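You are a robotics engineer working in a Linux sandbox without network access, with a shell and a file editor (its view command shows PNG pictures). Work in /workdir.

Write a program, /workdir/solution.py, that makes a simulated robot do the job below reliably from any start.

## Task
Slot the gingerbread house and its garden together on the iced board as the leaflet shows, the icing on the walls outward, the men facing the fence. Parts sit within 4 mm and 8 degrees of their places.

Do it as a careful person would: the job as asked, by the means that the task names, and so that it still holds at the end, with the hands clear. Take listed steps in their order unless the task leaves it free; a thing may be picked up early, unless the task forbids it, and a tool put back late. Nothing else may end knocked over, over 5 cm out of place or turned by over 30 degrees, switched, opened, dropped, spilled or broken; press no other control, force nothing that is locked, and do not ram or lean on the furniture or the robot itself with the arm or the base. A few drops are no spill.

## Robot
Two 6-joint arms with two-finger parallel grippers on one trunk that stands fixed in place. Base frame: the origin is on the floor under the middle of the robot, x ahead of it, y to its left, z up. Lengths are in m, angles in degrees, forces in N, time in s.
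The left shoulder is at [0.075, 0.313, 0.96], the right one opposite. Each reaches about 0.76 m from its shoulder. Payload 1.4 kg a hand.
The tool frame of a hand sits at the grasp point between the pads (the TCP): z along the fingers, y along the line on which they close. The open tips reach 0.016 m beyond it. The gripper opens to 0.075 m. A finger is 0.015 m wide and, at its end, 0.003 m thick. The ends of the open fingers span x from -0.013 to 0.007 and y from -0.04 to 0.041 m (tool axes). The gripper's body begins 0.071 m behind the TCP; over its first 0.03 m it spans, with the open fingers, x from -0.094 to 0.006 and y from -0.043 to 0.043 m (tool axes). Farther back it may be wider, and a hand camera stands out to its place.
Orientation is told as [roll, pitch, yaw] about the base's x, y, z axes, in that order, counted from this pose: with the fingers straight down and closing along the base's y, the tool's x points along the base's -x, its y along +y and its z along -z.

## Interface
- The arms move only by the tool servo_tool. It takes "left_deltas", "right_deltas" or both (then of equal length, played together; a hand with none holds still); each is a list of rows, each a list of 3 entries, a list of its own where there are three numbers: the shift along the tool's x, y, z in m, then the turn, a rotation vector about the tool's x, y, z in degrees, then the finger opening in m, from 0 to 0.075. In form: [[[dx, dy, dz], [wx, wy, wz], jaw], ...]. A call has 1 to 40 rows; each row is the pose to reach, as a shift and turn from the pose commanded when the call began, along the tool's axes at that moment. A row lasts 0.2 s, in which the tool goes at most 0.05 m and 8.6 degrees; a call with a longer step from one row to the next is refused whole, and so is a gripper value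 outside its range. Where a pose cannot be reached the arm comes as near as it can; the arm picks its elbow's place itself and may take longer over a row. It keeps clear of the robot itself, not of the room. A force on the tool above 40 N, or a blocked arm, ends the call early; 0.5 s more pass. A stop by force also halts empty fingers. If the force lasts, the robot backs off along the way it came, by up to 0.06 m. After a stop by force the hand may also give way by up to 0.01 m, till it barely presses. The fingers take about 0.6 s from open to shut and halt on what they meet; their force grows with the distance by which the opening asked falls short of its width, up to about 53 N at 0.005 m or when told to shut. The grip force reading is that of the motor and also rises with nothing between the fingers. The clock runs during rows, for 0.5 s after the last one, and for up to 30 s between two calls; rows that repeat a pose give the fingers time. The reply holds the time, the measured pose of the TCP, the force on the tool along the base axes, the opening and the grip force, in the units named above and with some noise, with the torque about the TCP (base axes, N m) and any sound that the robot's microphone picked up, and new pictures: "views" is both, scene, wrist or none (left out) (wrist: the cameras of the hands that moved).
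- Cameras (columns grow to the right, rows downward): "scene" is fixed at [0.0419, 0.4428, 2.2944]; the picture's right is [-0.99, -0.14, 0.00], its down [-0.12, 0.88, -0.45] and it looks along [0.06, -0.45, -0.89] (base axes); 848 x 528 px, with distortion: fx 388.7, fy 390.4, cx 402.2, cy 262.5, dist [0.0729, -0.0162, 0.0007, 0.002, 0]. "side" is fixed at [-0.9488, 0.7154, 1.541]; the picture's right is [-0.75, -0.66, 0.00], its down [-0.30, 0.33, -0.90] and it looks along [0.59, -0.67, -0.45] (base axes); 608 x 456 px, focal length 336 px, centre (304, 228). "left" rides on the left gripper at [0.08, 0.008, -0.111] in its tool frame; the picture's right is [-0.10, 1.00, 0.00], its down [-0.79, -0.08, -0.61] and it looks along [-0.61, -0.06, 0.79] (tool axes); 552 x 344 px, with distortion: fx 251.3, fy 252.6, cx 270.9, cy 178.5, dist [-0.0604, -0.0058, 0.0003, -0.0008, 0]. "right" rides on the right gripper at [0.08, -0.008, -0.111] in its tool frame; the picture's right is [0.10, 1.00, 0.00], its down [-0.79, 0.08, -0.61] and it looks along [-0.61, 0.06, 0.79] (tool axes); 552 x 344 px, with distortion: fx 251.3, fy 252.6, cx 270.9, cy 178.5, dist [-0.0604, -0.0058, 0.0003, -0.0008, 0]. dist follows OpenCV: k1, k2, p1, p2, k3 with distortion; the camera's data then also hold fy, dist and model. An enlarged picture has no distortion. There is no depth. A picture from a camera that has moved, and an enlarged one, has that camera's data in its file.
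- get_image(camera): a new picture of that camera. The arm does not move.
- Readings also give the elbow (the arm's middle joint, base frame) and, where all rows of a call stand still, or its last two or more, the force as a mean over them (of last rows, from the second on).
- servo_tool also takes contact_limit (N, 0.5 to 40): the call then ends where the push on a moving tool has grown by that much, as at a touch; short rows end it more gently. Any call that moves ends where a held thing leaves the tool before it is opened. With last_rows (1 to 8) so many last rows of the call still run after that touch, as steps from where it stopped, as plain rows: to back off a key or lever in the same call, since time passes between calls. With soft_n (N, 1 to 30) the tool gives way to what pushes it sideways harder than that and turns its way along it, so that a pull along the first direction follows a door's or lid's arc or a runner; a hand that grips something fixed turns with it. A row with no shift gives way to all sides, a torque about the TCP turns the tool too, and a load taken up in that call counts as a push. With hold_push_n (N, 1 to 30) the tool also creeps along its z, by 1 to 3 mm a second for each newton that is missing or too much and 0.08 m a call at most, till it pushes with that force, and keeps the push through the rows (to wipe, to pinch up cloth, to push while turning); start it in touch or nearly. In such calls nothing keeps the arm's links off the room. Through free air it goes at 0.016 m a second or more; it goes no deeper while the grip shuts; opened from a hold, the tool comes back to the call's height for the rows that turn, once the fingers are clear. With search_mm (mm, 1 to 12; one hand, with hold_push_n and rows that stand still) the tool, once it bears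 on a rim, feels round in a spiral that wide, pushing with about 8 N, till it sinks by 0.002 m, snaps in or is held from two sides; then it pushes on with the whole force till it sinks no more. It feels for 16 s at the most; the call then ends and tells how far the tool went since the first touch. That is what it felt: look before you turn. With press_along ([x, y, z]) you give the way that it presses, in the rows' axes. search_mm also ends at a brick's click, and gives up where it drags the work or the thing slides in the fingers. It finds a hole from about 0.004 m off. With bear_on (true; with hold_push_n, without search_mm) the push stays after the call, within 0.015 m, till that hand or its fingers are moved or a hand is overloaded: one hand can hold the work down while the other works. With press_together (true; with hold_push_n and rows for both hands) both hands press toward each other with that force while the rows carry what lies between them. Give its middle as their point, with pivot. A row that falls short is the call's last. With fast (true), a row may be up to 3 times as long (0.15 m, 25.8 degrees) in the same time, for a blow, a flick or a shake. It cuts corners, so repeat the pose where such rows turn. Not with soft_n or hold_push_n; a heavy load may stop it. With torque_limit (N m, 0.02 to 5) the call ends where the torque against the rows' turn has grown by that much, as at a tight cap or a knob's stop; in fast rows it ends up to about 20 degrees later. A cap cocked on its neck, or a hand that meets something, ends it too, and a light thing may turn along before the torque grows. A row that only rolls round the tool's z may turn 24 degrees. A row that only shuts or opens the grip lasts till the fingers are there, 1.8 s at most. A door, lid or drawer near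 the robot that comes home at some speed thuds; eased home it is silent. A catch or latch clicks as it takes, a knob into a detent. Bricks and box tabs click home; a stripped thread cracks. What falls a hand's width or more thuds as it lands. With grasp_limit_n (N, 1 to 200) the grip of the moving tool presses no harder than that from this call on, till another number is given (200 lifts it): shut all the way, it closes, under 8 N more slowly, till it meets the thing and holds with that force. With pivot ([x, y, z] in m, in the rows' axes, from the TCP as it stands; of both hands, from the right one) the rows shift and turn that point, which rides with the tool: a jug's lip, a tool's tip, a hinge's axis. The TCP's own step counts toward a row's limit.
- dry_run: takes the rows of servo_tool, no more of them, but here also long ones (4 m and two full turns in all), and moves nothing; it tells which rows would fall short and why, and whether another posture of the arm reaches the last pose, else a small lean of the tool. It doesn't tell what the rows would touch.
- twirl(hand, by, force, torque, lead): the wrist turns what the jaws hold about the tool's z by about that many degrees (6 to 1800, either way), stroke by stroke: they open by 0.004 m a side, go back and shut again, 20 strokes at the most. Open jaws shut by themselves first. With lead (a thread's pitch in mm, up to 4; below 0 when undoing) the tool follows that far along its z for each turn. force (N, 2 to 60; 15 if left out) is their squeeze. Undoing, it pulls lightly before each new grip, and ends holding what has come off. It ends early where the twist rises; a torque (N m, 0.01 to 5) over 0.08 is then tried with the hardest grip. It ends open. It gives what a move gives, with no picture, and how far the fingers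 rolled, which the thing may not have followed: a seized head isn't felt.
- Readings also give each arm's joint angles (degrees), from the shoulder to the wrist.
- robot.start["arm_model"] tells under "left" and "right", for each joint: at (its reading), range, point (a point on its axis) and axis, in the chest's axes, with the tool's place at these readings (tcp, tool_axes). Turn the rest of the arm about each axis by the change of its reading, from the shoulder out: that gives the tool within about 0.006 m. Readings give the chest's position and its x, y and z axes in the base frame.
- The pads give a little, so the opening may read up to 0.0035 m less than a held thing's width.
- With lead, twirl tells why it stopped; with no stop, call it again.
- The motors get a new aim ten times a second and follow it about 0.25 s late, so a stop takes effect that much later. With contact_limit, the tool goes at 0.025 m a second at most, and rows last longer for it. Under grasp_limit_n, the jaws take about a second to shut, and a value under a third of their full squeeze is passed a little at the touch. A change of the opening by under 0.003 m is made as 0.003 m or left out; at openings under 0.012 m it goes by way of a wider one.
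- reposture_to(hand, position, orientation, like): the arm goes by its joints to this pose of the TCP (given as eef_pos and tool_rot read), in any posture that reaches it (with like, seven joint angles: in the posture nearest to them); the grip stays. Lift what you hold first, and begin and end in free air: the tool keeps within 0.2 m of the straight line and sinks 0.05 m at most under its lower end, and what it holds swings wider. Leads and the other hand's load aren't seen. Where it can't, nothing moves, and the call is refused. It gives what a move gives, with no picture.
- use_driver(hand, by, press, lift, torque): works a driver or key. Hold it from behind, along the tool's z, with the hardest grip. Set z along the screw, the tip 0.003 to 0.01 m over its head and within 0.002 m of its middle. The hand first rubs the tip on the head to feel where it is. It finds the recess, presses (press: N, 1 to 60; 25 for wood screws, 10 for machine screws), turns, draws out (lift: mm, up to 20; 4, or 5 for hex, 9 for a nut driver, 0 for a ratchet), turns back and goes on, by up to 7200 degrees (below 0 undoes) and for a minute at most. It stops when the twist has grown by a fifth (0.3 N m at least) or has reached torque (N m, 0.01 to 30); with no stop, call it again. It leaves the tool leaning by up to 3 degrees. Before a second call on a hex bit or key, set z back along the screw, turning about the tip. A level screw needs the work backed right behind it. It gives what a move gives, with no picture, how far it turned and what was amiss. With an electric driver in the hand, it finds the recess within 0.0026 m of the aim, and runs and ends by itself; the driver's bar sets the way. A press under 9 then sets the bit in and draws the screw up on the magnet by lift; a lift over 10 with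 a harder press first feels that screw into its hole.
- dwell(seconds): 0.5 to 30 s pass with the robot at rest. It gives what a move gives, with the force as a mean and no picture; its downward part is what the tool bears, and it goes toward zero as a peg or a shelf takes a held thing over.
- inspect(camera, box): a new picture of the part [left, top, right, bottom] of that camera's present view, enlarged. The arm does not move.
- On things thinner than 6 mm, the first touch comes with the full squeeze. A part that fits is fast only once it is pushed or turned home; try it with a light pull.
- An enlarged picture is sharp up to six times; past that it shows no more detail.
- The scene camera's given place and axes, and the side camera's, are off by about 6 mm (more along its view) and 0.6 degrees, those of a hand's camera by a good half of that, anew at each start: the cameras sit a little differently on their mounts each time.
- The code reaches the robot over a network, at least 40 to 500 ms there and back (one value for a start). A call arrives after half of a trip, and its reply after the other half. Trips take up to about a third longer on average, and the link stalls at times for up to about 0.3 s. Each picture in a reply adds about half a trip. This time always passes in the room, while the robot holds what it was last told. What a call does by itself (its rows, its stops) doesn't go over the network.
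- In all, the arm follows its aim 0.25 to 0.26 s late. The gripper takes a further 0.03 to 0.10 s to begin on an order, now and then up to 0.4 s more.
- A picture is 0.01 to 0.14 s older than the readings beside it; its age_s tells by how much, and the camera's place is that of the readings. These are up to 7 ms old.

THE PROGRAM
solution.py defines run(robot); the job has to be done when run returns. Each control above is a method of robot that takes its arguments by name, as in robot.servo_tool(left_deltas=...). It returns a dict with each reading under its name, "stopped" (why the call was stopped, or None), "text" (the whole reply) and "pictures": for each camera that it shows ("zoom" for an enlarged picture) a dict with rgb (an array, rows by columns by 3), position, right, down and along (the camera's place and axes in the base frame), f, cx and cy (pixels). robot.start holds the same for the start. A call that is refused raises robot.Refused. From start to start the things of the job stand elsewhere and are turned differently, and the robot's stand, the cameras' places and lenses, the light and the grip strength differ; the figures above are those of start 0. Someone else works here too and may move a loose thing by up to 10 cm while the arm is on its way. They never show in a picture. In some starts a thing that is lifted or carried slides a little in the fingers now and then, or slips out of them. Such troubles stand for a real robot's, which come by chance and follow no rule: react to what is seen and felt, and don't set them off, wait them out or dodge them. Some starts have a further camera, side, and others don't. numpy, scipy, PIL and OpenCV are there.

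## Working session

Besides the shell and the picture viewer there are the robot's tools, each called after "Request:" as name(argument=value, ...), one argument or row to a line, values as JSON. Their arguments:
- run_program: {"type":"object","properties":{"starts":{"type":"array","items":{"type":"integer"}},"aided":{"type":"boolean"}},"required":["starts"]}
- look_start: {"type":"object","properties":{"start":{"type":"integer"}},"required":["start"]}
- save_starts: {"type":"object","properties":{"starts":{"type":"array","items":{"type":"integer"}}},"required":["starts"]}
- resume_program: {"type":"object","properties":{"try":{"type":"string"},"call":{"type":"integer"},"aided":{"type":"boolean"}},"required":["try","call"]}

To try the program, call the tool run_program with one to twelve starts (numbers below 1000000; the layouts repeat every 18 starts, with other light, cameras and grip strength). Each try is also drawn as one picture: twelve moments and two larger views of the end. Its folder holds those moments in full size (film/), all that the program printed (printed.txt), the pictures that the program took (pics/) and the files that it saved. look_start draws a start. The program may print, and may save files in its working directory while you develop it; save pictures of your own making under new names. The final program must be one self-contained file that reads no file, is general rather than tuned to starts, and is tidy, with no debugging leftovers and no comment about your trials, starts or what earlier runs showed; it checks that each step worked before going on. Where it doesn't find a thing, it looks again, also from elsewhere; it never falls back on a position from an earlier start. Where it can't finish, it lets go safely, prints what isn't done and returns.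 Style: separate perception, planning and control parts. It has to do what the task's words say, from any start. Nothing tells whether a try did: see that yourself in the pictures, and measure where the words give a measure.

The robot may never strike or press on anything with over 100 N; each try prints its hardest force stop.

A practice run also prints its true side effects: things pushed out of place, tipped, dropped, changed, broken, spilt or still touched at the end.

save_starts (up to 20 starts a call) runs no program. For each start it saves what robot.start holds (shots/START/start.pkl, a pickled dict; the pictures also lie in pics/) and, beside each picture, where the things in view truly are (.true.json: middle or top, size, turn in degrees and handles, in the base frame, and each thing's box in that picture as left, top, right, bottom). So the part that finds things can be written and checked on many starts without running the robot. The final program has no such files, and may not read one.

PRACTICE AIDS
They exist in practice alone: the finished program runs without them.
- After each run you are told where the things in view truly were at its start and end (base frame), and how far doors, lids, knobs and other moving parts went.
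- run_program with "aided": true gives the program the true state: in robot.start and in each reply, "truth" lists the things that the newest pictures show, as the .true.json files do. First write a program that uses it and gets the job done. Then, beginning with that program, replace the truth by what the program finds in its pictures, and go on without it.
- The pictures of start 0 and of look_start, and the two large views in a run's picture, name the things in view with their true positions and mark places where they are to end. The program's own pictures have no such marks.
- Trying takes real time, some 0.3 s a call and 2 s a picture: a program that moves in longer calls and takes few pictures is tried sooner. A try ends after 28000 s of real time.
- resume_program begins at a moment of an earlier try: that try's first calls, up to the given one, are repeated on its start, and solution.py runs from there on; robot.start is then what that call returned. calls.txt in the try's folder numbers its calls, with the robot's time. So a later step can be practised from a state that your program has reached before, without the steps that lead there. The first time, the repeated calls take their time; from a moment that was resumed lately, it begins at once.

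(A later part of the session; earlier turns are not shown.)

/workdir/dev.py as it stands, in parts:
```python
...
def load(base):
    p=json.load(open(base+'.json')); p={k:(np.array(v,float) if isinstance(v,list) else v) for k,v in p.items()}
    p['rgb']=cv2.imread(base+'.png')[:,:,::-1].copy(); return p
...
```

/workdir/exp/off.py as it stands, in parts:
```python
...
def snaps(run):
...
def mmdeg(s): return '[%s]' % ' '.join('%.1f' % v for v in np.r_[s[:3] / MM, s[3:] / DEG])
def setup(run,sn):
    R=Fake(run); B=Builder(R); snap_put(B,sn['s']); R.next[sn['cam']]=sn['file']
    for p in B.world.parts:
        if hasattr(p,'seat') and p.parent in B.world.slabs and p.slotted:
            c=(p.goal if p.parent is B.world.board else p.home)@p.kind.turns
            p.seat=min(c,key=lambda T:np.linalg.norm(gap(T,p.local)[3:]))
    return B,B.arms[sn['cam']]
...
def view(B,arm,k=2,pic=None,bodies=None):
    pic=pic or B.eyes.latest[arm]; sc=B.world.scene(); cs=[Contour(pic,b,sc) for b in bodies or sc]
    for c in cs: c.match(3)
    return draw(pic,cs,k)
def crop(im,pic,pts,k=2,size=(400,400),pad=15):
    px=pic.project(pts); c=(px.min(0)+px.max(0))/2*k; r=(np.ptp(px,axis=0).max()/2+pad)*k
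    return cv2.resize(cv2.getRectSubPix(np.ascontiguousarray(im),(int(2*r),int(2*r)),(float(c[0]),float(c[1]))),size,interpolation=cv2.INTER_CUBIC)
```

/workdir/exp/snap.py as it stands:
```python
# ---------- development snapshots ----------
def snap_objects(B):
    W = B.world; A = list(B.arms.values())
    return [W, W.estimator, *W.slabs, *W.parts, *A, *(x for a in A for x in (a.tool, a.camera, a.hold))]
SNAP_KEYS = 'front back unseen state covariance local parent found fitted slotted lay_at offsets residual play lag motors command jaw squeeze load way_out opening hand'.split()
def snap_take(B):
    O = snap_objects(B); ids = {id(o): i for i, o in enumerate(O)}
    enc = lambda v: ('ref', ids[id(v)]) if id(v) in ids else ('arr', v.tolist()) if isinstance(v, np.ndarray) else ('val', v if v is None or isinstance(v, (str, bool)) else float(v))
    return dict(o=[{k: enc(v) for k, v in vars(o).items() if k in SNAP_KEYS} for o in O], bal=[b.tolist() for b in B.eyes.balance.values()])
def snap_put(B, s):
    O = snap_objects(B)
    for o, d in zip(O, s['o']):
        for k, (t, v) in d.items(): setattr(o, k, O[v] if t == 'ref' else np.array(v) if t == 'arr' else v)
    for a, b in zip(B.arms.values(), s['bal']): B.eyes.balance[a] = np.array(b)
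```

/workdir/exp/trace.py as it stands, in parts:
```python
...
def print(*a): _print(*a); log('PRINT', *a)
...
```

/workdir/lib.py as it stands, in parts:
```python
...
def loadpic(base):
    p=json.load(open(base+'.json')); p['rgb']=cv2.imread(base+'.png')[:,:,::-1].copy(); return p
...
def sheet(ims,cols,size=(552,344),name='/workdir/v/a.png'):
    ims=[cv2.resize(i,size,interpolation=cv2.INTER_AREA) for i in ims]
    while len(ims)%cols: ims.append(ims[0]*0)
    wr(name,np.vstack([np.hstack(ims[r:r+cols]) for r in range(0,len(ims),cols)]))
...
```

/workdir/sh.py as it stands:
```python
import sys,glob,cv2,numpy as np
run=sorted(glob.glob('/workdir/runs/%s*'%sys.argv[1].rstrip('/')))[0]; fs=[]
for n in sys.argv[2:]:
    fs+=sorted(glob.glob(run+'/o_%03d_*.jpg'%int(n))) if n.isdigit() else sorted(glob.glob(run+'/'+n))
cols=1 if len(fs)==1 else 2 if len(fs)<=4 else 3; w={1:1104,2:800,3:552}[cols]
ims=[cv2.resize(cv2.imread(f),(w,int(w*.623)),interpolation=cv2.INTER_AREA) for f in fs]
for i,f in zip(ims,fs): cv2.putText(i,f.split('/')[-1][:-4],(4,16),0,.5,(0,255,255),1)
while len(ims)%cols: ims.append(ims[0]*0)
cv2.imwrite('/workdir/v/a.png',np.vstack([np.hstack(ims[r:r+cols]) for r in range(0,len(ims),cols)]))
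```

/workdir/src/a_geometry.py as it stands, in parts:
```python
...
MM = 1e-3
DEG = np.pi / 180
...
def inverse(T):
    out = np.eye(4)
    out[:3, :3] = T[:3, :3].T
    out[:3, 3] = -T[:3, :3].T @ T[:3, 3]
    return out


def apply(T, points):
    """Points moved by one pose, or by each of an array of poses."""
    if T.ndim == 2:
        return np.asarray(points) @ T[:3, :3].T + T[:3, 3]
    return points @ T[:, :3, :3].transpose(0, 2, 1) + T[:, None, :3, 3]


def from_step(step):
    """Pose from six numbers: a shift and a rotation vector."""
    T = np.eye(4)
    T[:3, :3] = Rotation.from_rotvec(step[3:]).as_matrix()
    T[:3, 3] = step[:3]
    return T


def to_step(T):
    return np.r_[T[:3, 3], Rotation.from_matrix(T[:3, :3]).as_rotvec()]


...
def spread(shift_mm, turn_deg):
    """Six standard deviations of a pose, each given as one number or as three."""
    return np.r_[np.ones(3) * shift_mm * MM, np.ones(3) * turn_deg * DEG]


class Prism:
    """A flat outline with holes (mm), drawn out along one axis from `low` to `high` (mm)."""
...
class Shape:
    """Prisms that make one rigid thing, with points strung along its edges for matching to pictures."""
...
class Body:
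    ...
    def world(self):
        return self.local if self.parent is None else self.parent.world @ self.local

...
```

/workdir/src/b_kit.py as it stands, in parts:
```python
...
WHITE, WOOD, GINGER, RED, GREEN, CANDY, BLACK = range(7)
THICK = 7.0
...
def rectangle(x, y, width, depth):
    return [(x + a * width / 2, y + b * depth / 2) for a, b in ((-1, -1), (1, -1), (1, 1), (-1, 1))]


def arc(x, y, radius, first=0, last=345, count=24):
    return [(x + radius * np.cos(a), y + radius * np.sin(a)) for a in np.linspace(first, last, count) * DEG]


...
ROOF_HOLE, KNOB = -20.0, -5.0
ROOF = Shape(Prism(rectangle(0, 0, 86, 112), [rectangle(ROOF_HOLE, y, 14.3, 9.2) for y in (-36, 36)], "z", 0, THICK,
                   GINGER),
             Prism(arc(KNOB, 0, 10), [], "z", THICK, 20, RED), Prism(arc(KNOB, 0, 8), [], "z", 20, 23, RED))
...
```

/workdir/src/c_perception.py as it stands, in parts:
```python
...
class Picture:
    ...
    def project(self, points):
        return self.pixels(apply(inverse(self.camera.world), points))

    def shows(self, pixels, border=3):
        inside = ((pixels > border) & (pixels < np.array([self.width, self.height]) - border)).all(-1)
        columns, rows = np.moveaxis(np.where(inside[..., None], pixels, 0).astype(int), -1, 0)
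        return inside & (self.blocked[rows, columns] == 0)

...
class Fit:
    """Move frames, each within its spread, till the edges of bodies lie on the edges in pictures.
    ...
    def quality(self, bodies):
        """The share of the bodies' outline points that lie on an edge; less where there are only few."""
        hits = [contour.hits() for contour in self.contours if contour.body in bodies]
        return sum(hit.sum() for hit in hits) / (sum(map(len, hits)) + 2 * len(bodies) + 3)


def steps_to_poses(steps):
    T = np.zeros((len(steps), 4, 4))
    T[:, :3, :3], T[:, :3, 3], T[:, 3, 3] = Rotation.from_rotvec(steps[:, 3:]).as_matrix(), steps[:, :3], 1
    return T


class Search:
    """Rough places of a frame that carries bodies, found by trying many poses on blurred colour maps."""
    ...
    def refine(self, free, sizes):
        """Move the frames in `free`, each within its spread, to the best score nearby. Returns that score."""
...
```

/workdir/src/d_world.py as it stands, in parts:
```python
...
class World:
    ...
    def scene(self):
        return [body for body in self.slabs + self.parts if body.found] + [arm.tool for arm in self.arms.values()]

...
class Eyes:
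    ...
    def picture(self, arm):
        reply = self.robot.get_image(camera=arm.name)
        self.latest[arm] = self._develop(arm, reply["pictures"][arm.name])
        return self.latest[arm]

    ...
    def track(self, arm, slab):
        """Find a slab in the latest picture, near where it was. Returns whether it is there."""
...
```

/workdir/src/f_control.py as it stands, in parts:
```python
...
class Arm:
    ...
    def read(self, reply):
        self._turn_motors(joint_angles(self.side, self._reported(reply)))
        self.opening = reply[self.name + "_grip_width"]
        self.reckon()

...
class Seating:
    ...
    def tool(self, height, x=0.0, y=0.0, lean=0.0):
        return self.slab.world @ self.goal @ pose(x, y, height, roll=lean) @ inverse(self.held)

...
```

View /workdir/v/a.png

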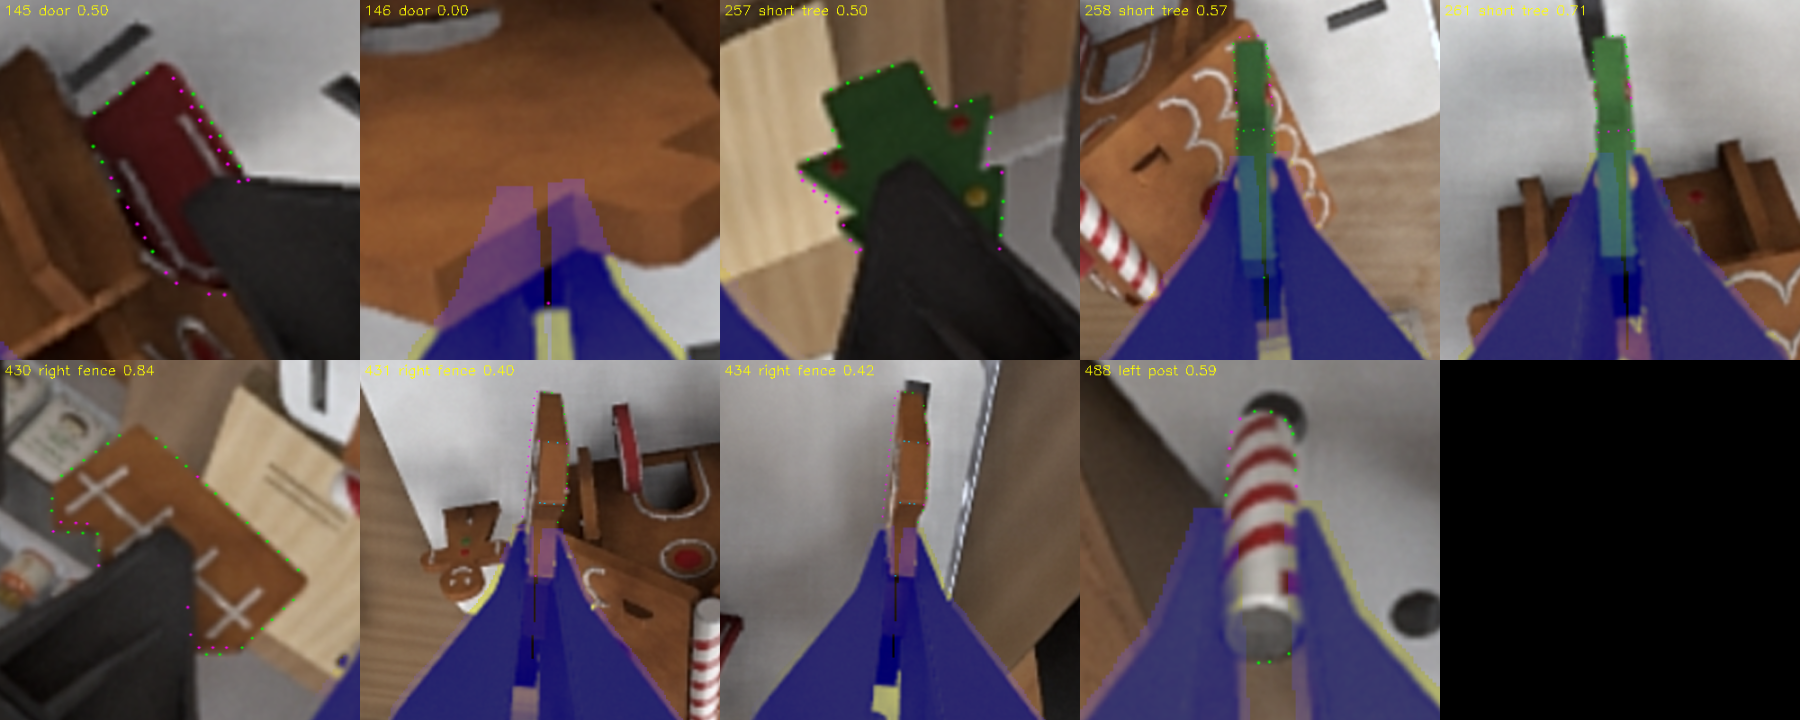

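```bash
cd /workdir && cat > /tmp/a.py <<'E'
exec(open('/workdir/exp/off.py').read())
ims=[]
for run,calls in (('021_start14',[209,212]),):
  run='/workdir/runs/'+run; S=[s for s in snaps(run) if s['tag']=='pic' and not s['zoom']]
  seen=set()
  for s in S:
    B,arm=setup(run,s)
    if arm.load is None or arm.load.shape is not ROOF or len(ims)>=8: continue
    if s['t']>425 and s['t']<480: continue
    B.eyes.picture(arm); B.eyes.track(arm,B.world.board)
    h=arm; p=h.load; sc=B.world.scene(); h.hold.local=np.eye(4); pic=B.eyes.latest[arm]
    Search(pic,h.hold,[p],sc).refine({h.hold:spread(6,10)},np.array([12,6,3])*MM)
    f=Fit([pic],[p],{h.hold:spread(6,10)},sc,expected={h.hold:np.eye(4)})
    im=view(B,arm,2,bodies=[p]); t='%d %s %.2f %s'%(s['call'],p.name,f.quality([p]),mmdeg(to_step(h.hold.local))); print(t, '%.1f'%(arm.opening*1e3))
    cv2.putText(im,t,(4,26),0,.9,(255,255,0),2); ims.append(im)
sheet(ims[:6],3,(552,344))
E
python /tmp/a.py
```

```text
209 left roof 0.41 [-0.2 1.2 8.2 7.6 -3.8 4.3] 17.0
212 left roof 0.36 [4.4 2.0 6.2 4.5 -4.1 1.3] 17.0
216 left roof 0.39 [-1.7 1.4 7.0 6.9 -3.1 0.7] 17.0
252 right roof 0.57 [1.4 0.7 -2.4 -6.5 -3.3 -1.8] 18.3
255 right roof 0.47 [-2.9 -0.2 7.5 -2.6 -3.4 -1.2] 18.3
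277 right roof 0.72 [-15.3 5.6 8.4 9.2 3.0 5.4] 17.5
280 right roof 0.73 [-15.6 5.2 9.3 8.2 3.5 4.8] 17.5
284 right roof 0.71 [-15.2 5.8 8.4 9.2 3.1 5.0] 17.5
```

View /workdir/v/a.png

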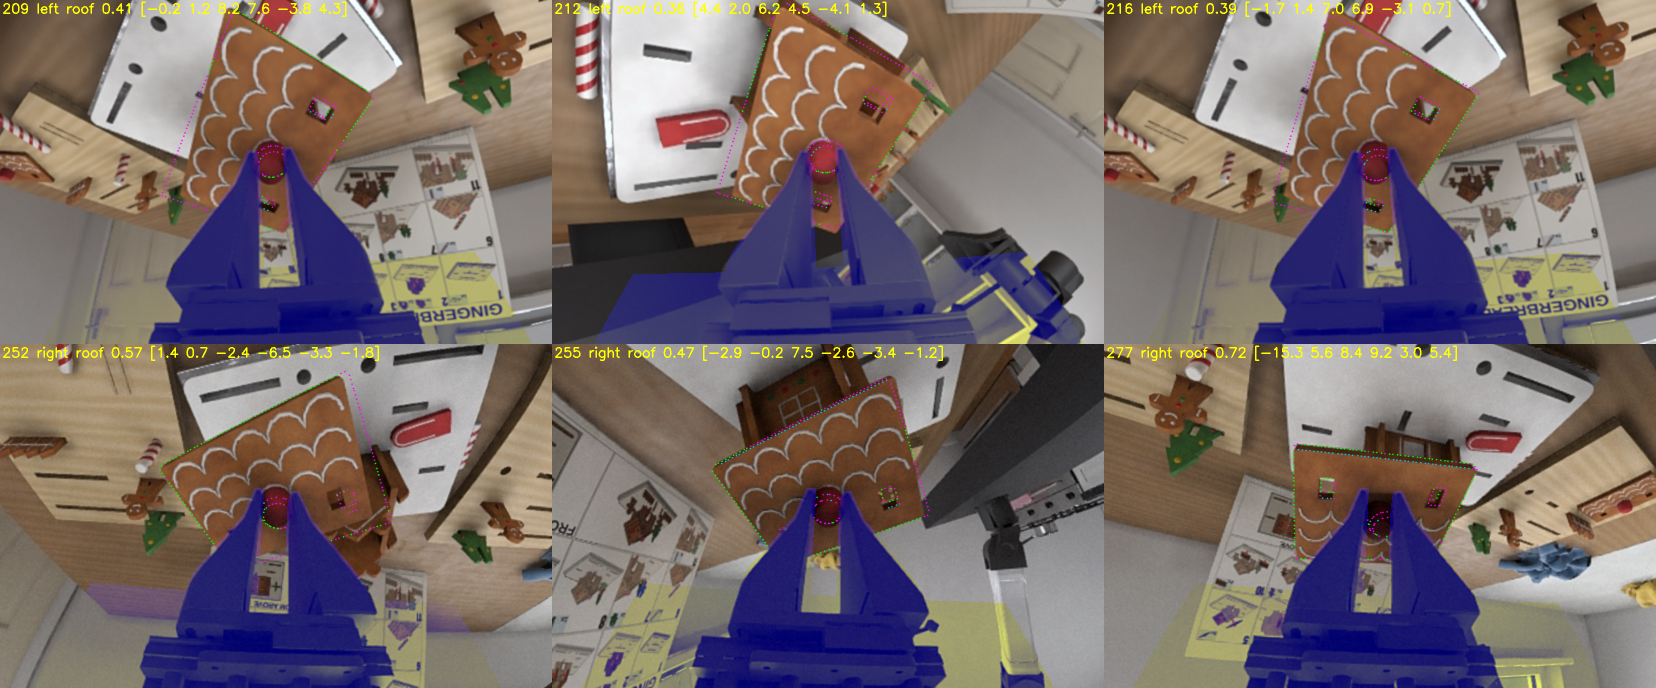

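```bash
cd /workdir && cat > /tmp/a.py <<'E'
exec(open('/workdir/exp/off.py').read())
ims=[]
run='/workdir/runs/021_start14'; S=[s for s in snaps(run) if s['tag']=='pic' and not s['zoom'] and s['call'] in (209,252,277)]
rng=np.random.default_rng(0)
for s in S:
    B,arm=setup(run,s)
    B.eyes.picture(arm); B.eyes.track(arm,B.world.board)
    h=arm; p=h.load; sc=[p,arm.tool]; h.hold.local=np.eye(4); pic=B.eyes.latest[arm]
    se=Search(pic,h.hold,[p],sc); st=rng.uniform(-1,1,(20000,6))*spread(np.array([8,1,8]),np.array([25,35,25]))
    score=se.score(inverse(pic.camera.world)@h.tool.world@steps_to_poses(st),6*MM); res=[]
    for k in np.argsort(-score)[:8]:
        h.hold.local=from_step(st[k]); Search(pic,h.hold,[p],sc).refine({h.hold:spread(3,4)},np.array([6,3])*MM)
        f=Fit([pic],[p],{h.hold:spread(6,10)},sc); res.append((f.quality([p]),h.hold.local))
    q,h.hold.local=max(res,key=lambda r:r[0])
    im=view(B,arm,3,bodies=[p]); t='%d %s %.2f %s'%(s['call'],p.name,q,mmdeg(to_step(h.hold.local))); print(t)
    ims.append(crop(im,pic,apply(p.world,p.shape.sparse),3,(560,560),5))
sheet(ims,3,(560,560))
E
python /tmp/a.py
```

```text
209 left roof 0.54 [-5.9 0.6 13.4 1.2 0.4 -2.6]
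252 right roof 0.68 [-1.5 0.7 5.8 -2.1 -2.9 -1.2]
277 right roof 0.74 [-15.9 3.6 9.9 5.5 0.1 3.7]
```

View /workdir/v/a.png

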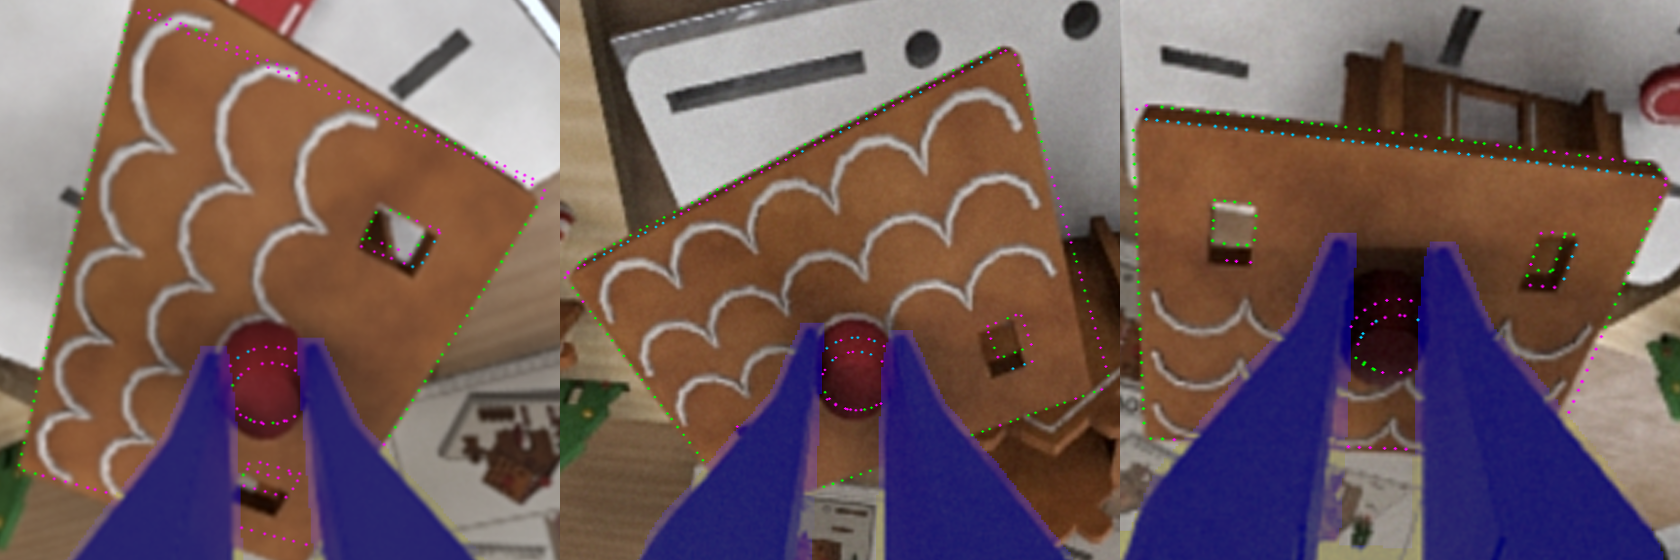

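```bash
cd /workdir && cat > /tmp/a.py <<'E'
exec(open('/workdir/exp/off.py').read())
ims=[]
for run,calls in (('021_start14',(197,208,209)),('021_start1',(172,182,183))):
  run='/workdir/runs/'+run; S=[s for s in snaps(run) if s['tag']=='pic' and not s['zoom']]
  for c in calls:
    s=min(S,key=lambda s:abs(s['call']-c)+(c in(197,172))*(s['call']>c)*5); d=loadpic(s['file']); print(s['call'],s['cam'],d['f'],d['cx'],d['cy'],np.round(d['dist'],3)); ims.append(d['rgb'])
sheet(ims,3,(620,386))
E
python /tmp/a.py
```

```text
196 left 251.3 270.9 178.5 [-0.06  -0.006  0.    -0.001  0.   ]
208 right 251.3 270.9 178.5 [-0.06  -0.006  0.    -0.001  0.   ]
209 left 251.3 270.9 178.5 [-0.06  -0.006  0.    -0.001  0.   ]
171 left 251.3 270.9 178.5 [-0.06  -0.006  0.    -0.001  0.   ]
182 right 251.3 270.9 178.5 [-0.06  -0.006  0.    -0.001  0.   ]
183 left 251.3 270.9 178.5 [-0.06  -0.006  0.    -0.001  0.   ]
```

View /workdir/v/a.png

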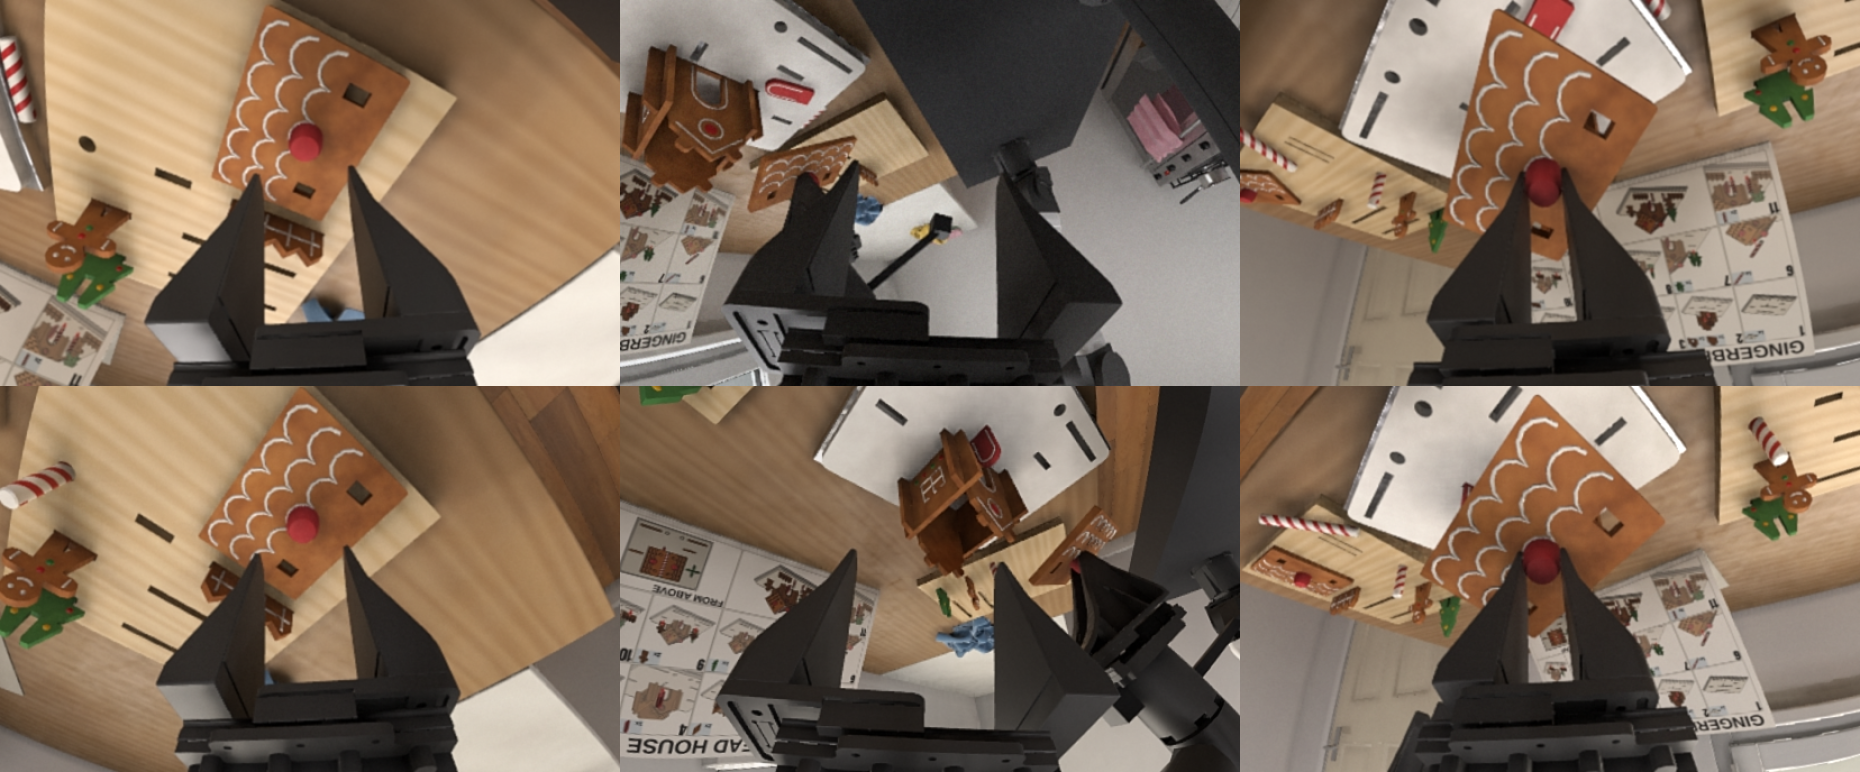

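```bash
cd /workdir && cat > /tmp/a.py <<'E'
exec(open('/workdir/exp/off.py').read())
def roof(sx,sy):
    S=lambda r:[(x*sx,y*sy) for x,y in r]
    return Shape(Prism(S(rectangle(0,0,86,112)),[S(rectangle(ROOF_HOLE,y,14.3,9.2)) for y in(-36,36)],"z",0,THICK,GINGER),Prism(S(arc(KNOB,0,10)),[],"z",THICK,20,RED),Prism(S(arc(KNOB,0,8)),[],"z",20,23,RED))
for run,calls in (('021_start14',(209,252,277)),('021_start1',(183,))):
  run='/workdir/runs/'+run; S=[s for s in snaps(run) if s['tag']=='pic' and not s['zoom'] and s['call'] in calls]
  for s in S:
    B,arm=setup(run,s); pic=B.eyes.picture(arm); p=arm.load; out=[]
    for sx,sy in ((1,1),(.9,1),(.85,1),(.8,1),(1,.9),(1,.85),(1,.8)):
        p.shape=roof(sx,sy); arm.hold.local=np.eye(4); sc=[p,arm.tool]
        Search(pic,arm.hold,[p],sc).refine({arm.hold:spread(3,3)},np.array([6,3])*MM)
        f=Fit([pic],[p],{arm.hold:spread(4,4)},sc); out.append((round(f.quality([p]),2),sx,sy,mmdeg(to_step(arm.hold.local))))
    print(s['call'],'%.1f'%(arm.opening*1e3),out[0][0],max(out))
E
python /tmp/a.py; for r in runs/021*; do echo -n "$r "; grep -A12 "> carry .* roof board" $r/log.txt | grep set_jaw | awk '{printf "%s ", $4}'; echo -n " | "; grep set_jaw $r/log.txt | awk '$NF<7.5{printf "%s ", $NF}'; echo; done
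```

```text
209 17.0 0.43 (np.float64(0.64), 0.9, 1, '[-0.4 -0.2 0.5 -0.1 -0.1 -2.6]')
252 18.3 0.64 (np.float64(0.72), 1, 0.85, '[2.1 5.7 -5.2 6.4 3.0 -0.1]')
277 17.5 0.7 (np.float64(0.7), 1, 1, '[-15.5 4.5 8.9 6.7 -0.1 4.1]')
183 19.2 0.81 (np.float64(0.81), 1, 1, '[-0.7 -0.6 3.0 -0.6 0.0 -1.0]')
runs/021_start1    | 5.6 5.6 5.6 5.6 5.6 5.9 5.6 5.6 5.6 5.2 5.6 5.6 
runs/021_start10    | 5.3 4.7 5.3 5.3 4.7 5.0 5.3 5.0 5.3 5.0 5.0 4.7 4.0 
runs/021_start14     | 5.0 5.3 5.1 5.0 6.7 5.0 5.4 5.4 5.2 5.3 5.0 0.2 6.4 
runs/021_start15    | 5.4 5.1 4.8 5.4 6.1 0.0 6.1 5.4 5.8 5.8 5.4 6.1 5.4 
```

```bash
cd /workdir
cat > /tmp/a.py <<'E'
exec(open('/workdir/exp/off.py').read())
ims=[]
for run in ('021_start14','021_start15'):
  run='/workdir/runs/'+run; S=[s for s in snaps(run) if s['tag']=='pic' and not s['zoom'] and s['t']<420]; row=[]
  for s in S:
    B,arm=setup(run,s); p=B.world.parts[14]
    if not p.found: continue
    pic=B.eyes.picture(arm); pts=apply(p.world,p.shape.sparse); px=pic.project(pts)
    if pic.shows(px).mean()>.7:
        im=crop(np.clip(pic.rgb,0,255).astype('u1'),pic,pts,1,(150,150),25); cv2.putText(im,'%.0f %s'%(s['t'],s['cam'][0]),(2,12),0,.45,(255,255,0)); row.append(im)
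  row=row[-12:]; ims+=row+[row[0]*0]*(12-len(row))
sheet(ims,12,(150,150))
E
python /tmp/a.py; for r in 14 15; do grep -E "> carry|PRINT|TEXT|> slide" runs/021_start$r/log.txt | head -16 | sed -E 's/ +/ /g' | cut -c1-60 | tr '\n' ';'; echo; done
```

```text
 31 > slide board; 58 > slide board; 78 > carry door gable board; 126 > carry window gable board; 177 > carry left wall board; 221 > carry right wall board; 267 > carry door board; 307 PRINT door: it does not go in; 309 > carry door board; 326 PRINT door: it does not go in; 328 > carry door board; 345 PRINT door: it does not go in; 346 > carry door left rack; 349 TEXT ['heard: thud']; 373 PRINT stow: it is not to be seen over the left rack; 375 > carry left roof board;
 28 > slide board; 47 PRINT board: the fingers have met something; 48 > slide board; 77 > carry door gable board; 122 > carry window gable board; 170 > carry left wall board; 214 > carry right wall board; 260 > carry door board; 281 TEXT ['heard: thud, thud']; 306 > carry left roof board; 358 PRINT left roof: it does not sit in its place; 358 > carry left roof board; 365 PRINT left roof: it is not where it was; 365 > carry left roof board; 392 PRINT left roof: the left roof is nowhere to be seen; 392 > carry right roof board;
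```

View /workdir/v/a.png

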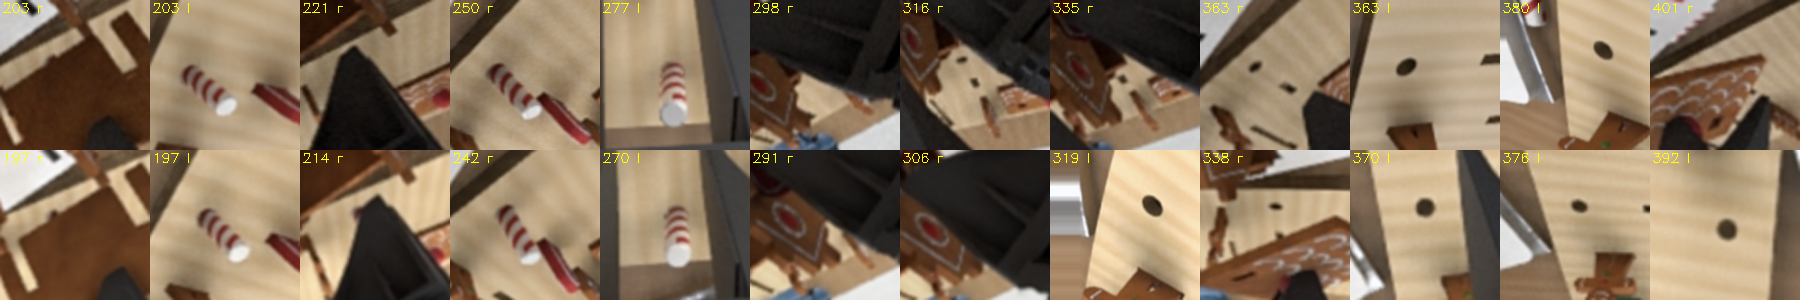

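```bash
cd /workdir && cat > /tmp/a.py <<'E'
exec(open('/workdir/exp/off.py').read())
for run in ('021_start14','021_start15','021_start1','021_start10'):
  run='/workdir/runs/'+run; S=[s for s in snaps(run) if s['tag']=='pic' and not s['zoom']]
  for s in S:
    B,arm=setup(run,s); L=B.arms['left']; door,post=B.world.parts[4],B.world.parts[14]
    if L.load is door:
        G=inverse(door.local); T=inverse(door.home@G)@post.home
        print(run[-7:],'lean %.0f'%(np.arcsin(G[2,0])/DEG),'grip',G[:3,3]*1e3,'post top corners (x,z):',np.round(apply(T,np.array([[-.006,0,.06],[.006,0,.06]]))[:,[0,2]]*1e3).ravel(),'w %.1f'%(L.opening*1e3)); break
E
python /tmp/a.py; python sh.py 021_start14 29 30
```

```text
start14 lean 30 grip [ 4.1743  0.     51.5904] post top corners (x,z): [-43. -35. -54. -41.] w 6.7
start15 lean 20 grip [ 7.3486  0.     46.1541] post top corners (x,z): [-44. -31. -55. -35.] w 5.1
_start1 lean 5 grip [ 5.2445  0.     50.0899] post top corners (x,z): [-53. -14. -65. -15.] w 5.6
start10 lean 20 grip [ 3.9614  0.     51.2067] post top corners (x,z): [-49. -27. -60. -31.] w 5.0
```

View /workdir/v/a.png

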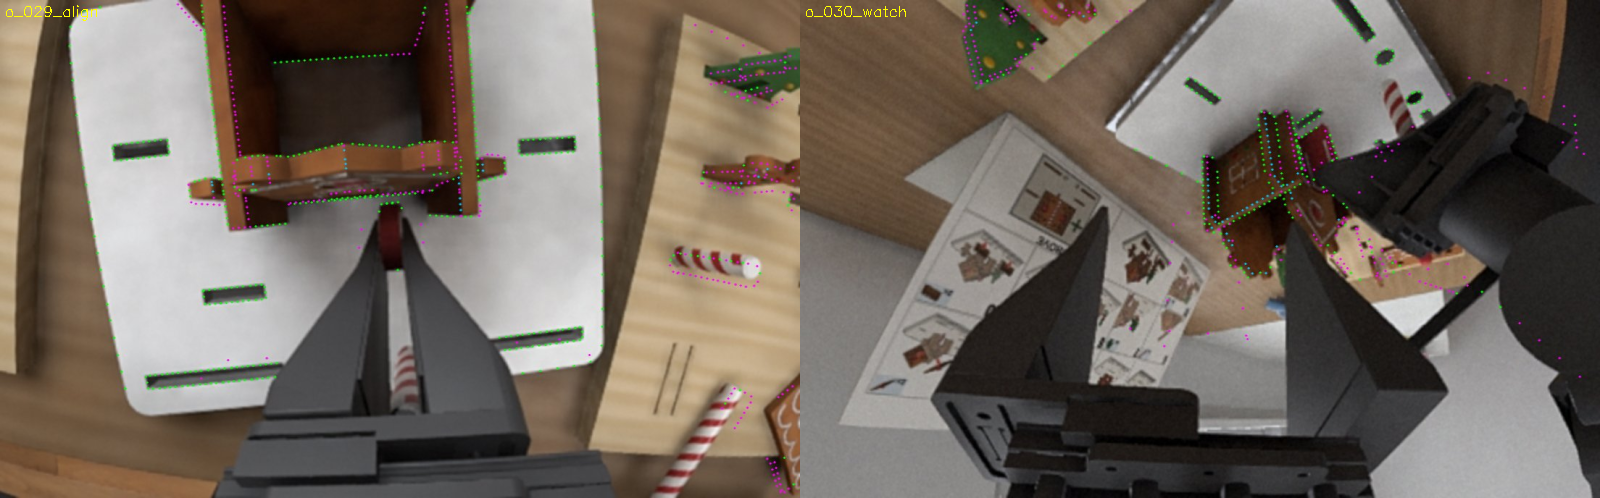

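```bash
cd /workdir && awk '$1>=1245 && $1<=1280' runs/021_start1/log.txt | sed -E 's/ +/ /g; s/ res \[.*\]//' | cut -c1-170; cat exp/sim.py | head -95
```

```text
 1252 line [0.6 0.7 9.0 -0.2 0.2 -0.0] 
 1252 work_home False 
 1252 PRINT right post: it does not go in
 1253 line [0.4 2.3 27.9 0.5 -0.1 0.2] 
 1253 > carry right post board
 1253 > insert right right post board
 1261 choose_view left 
 1267 track left board True 0.76 0.342 -0.055 -73.1 
 1267 track right board False 0.51,0.59,0.61 0.342 -0.055 -73.1#127@543 (0.6s)
 1267 find right board True 0.52,0.08,0.11,0.65 0.341 -0.053 -73.2 [-3.2 -0.1 1. 2.7 -1.2 -0. ] #128@543 (1.2s)
 1267 align right left right post board True 0.48 hold [0.1 0.2 -1.7 -0.3 -1.3 -0.0] err [-4.2 0.6 29.2 1.1 1.3 0.4] #129@543 #130@543 (2.2s)
 1272 line [1.0 0.9 18.7 0.3 -0.2 0.1] 
 1272 > work_home 
 1274 line [0.1 3.0 12.0 0.4 -0.0 -0.4] 
 1276 line [0.1 2.8 11.5 0.5 -0.0 -0.1] 
 1276 TEXT ['right hand out of reach, approached as far as the arm can: row 11 (row 11: the arm would meet the other arm; short by 0.005 m and 0.0 degrees)']
 1279 PRINT right post: the right arm stopped (it fell short)
"offline planning harness: perfect perception, exact motion"
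import sys,os; sys.path.insert(0,'/workdir'); os.chdir('/workdir')
from lib import *
import time
np.set_printoptions(precision=1,suppress=True,linewidth=200)
def layout(n):
    T={}
    for f in glob.glob(f'shots/{n}/pics/*.true.json'):
        d=json.load(open(f)); d=d if isinstance(d,list) else d.get('things',d)
        for t in d: T[(t['name'],tuple(t['centre']))]=t
    return lambda nm:[t for (k,_),t in sorted(T.items(),key=lambda kv:-kv[0][1][1]) if k==nm]
V=int(os.environ.get('V',0)); S={}
def note(k,v,f=min): S['cur'][k]=f(S['cur'].get(k,v),v)
def follow(self,path):
    P=S['B'].planner; pts=P.hand_points(self); T=tool_pose(self.side,np.array(path))
    skip=[self.tool,self.load]+([] if S['travel'] else S['B'].world.slabs+[p for p in S['B'].world.parts if p is S.get('part') or self.load is not None])
    r=P.room(apply(T,pts),skip).min()*1e3
    if S['travel']: note('room',r)
    note('marg',joint_margin(np.array(path)-self.offsets).min()); S['rows']+=len(path)+3
    self.motors=path[-1]-self.offsets; self.opening=self.jaw if self.jaw else self.opening; self.reckon(); return np.zeros(6)
Arm.follow=follow
def set_jaw(self,o,s=0): self.jaw=min(o,WIDE_OPEN); self.opening=self.jaw
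Arm.set_jaw=set_jaw
def pinch(self,w,s=0): self.jaw=0; self.opening=w
Arm.pinch=pinch
_line=Arm.line
def line(self,*g,**k):
    r=_line(self,*g,**k); note('miss',np.linalg.norm(gap(g[-1],self.tool.world)[:3])*1e3,max); return r
Arm.line=line
def work_home(self): self.arm.line(self.tool(0)); return True
Seating.work_home=work_home
_move=Builder.move
def move(self,arm,j):
    arm.back_out(); S['travel']=True
    try: _move(self,arm,j)
    finally: S['travel']=False
Builder.move=move
for nm in('locate','align','track','picture'): setattr(Eyes,nm,lambda *a,**k:True)
Eyes.refit=Eyes.fit_loose=lambda *a,**k:1.0
_cg=Planner.choose_grip
def cg(self,arm,part,goals):
    r=_cg(self,arm,part,goals); S['part']=part
    if r: S['cur']['score']=r[0]; S['cur']['lean']=np.arcsin(r[1][2,0])/DEG; S['cur']['open']=r[3]/MM
    return r
Planner.choose_grip=cg
_ch=Planner.choose_handle
def ch(self,slab,st):
    r=_ch(self,slab,st); S['cur'].setdefault('h',[]).append('%s(%.0f,%.0f)t%.0f %d/%d'%(r[0].name[0],*r[1][:2,3]*1e3,np.arcsin(r[1][2,0])/DEG,r[4],len(st))); return r
Planner.choose_handle=ch
_w=Builder.watch
def watch(self,arm,part,later):
    w=_w(self,arm,part,later)
    if w is None: S['cur']['NOWATCH']=1; return w
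    eye=w.camera.world[:3,3]; pts=apply(part.world,part.shape.sparse); lens=self.eyes.latest[w]
    S['cur']['face']=abs(unit(pts.mean(0)-eye)@arm.tool.world[:3,1])*100
    sc=[b for b in self.world.scene() if b is not part and b is not w.tool]
    S['cur']['vis']=(lens.shows(lens.project(pts))&~hidden(eye,pts,sc)).mean()*100
    return w
Builder.watch=watch
_p=Builder.persist
def persist(self,what,step,tries):
    old=S['cur']; S['cur']=c={}; t=time.process_time(); r=_p(self,what,step,1); S['cur']=old
    bad=not r or c.get('room',9)<3 or c.get('marg',9)<2.9 or c.get('miss',0)>2 or 'NOWATCH' in c or c.get('vis',99)<40 or c.get('score',9)<3
    if c and(V or bad or 'h' in c): print('  %-13s'%what,'' if r else 'FAILED',' '.join('%s %s'%(k,v if k=='h' else '%.0f'%v) for k,v in c.items()),'%.0fs'%(time.process_time()-t))
    if not r:
        for p in self.world.parts:
            if p.name==what: p.parent,p.local,p.slotted=self.world.board,p.goal,True; self.arms[p.hand].load=None
    return True
Builder.persist=persist
STICKS={2:(.22,.0,60),3:(.27,-.05,100),5:(.28,-.05,80),7:(.29,-.05,120),8:(.37,0,90),16:(.28,.05,70),17:(.34,-.05,100)}
def setup(n,seed):
    class R: start=pickle.load(open(f'shots/{n}/start.pkl','rb'))
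    B=S['B']=Builder(R()); W=B.world; g=layout(n); rnd=np.random.default_rng(seed*100+n); S.update(cur={},travel=False,rows=0)
    def survey():
        for arm in B.arms.values():
            arm.offsets=rnd.normal(0,2.5*DEG,6)*(seed>0); arm.reckon(); p=B.eyes.latest[arm]=Picture(R.start['pictures'][arm.name],arm.camera); p.block(arm.tool,0.075)
        for slab,nm in zip(W.slabs,('iced cake board','door gable','window gable')):
            t=g(nm)[0]; slab.local=pose(*t['centre'][:2],W.table+slab.height,t['yaw']*DEG)
            for b in W.group(slab): b.found=True
        for p,t in zip(W.parts[5:7],g('gingerbread roof')):
            p.local=pose(*t['centre'][:2],t['centre'][2]-.0115,t['yaw']*DEG,t['tilt']*DEG); p.found=True; p.hang_on(W.support(p.world[:3,3]))
        p=W.parts[7]; p.found=True
        if n in STICKS: p.local=pose(*STICKS[n][:2],W.table+.006,STICKS[n][2]*DEG)
        else: p.parent=W.racks['right']; p.local=p.home if n not in(4,6,12) else placed(-60,-87,6,10)
        W.note_extent()
    B.survey=survey; return B
if __name__=='__main__':
    seed=int(sys.argv[2]) if len(sys.argv)>2 else 0
    for n in (range(18) if sys.argv[1]=='all' else map(int,sys.argv[1].split(','))):
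        print('layout',n,flush=True); B=setup(n,seed); B.build()
```

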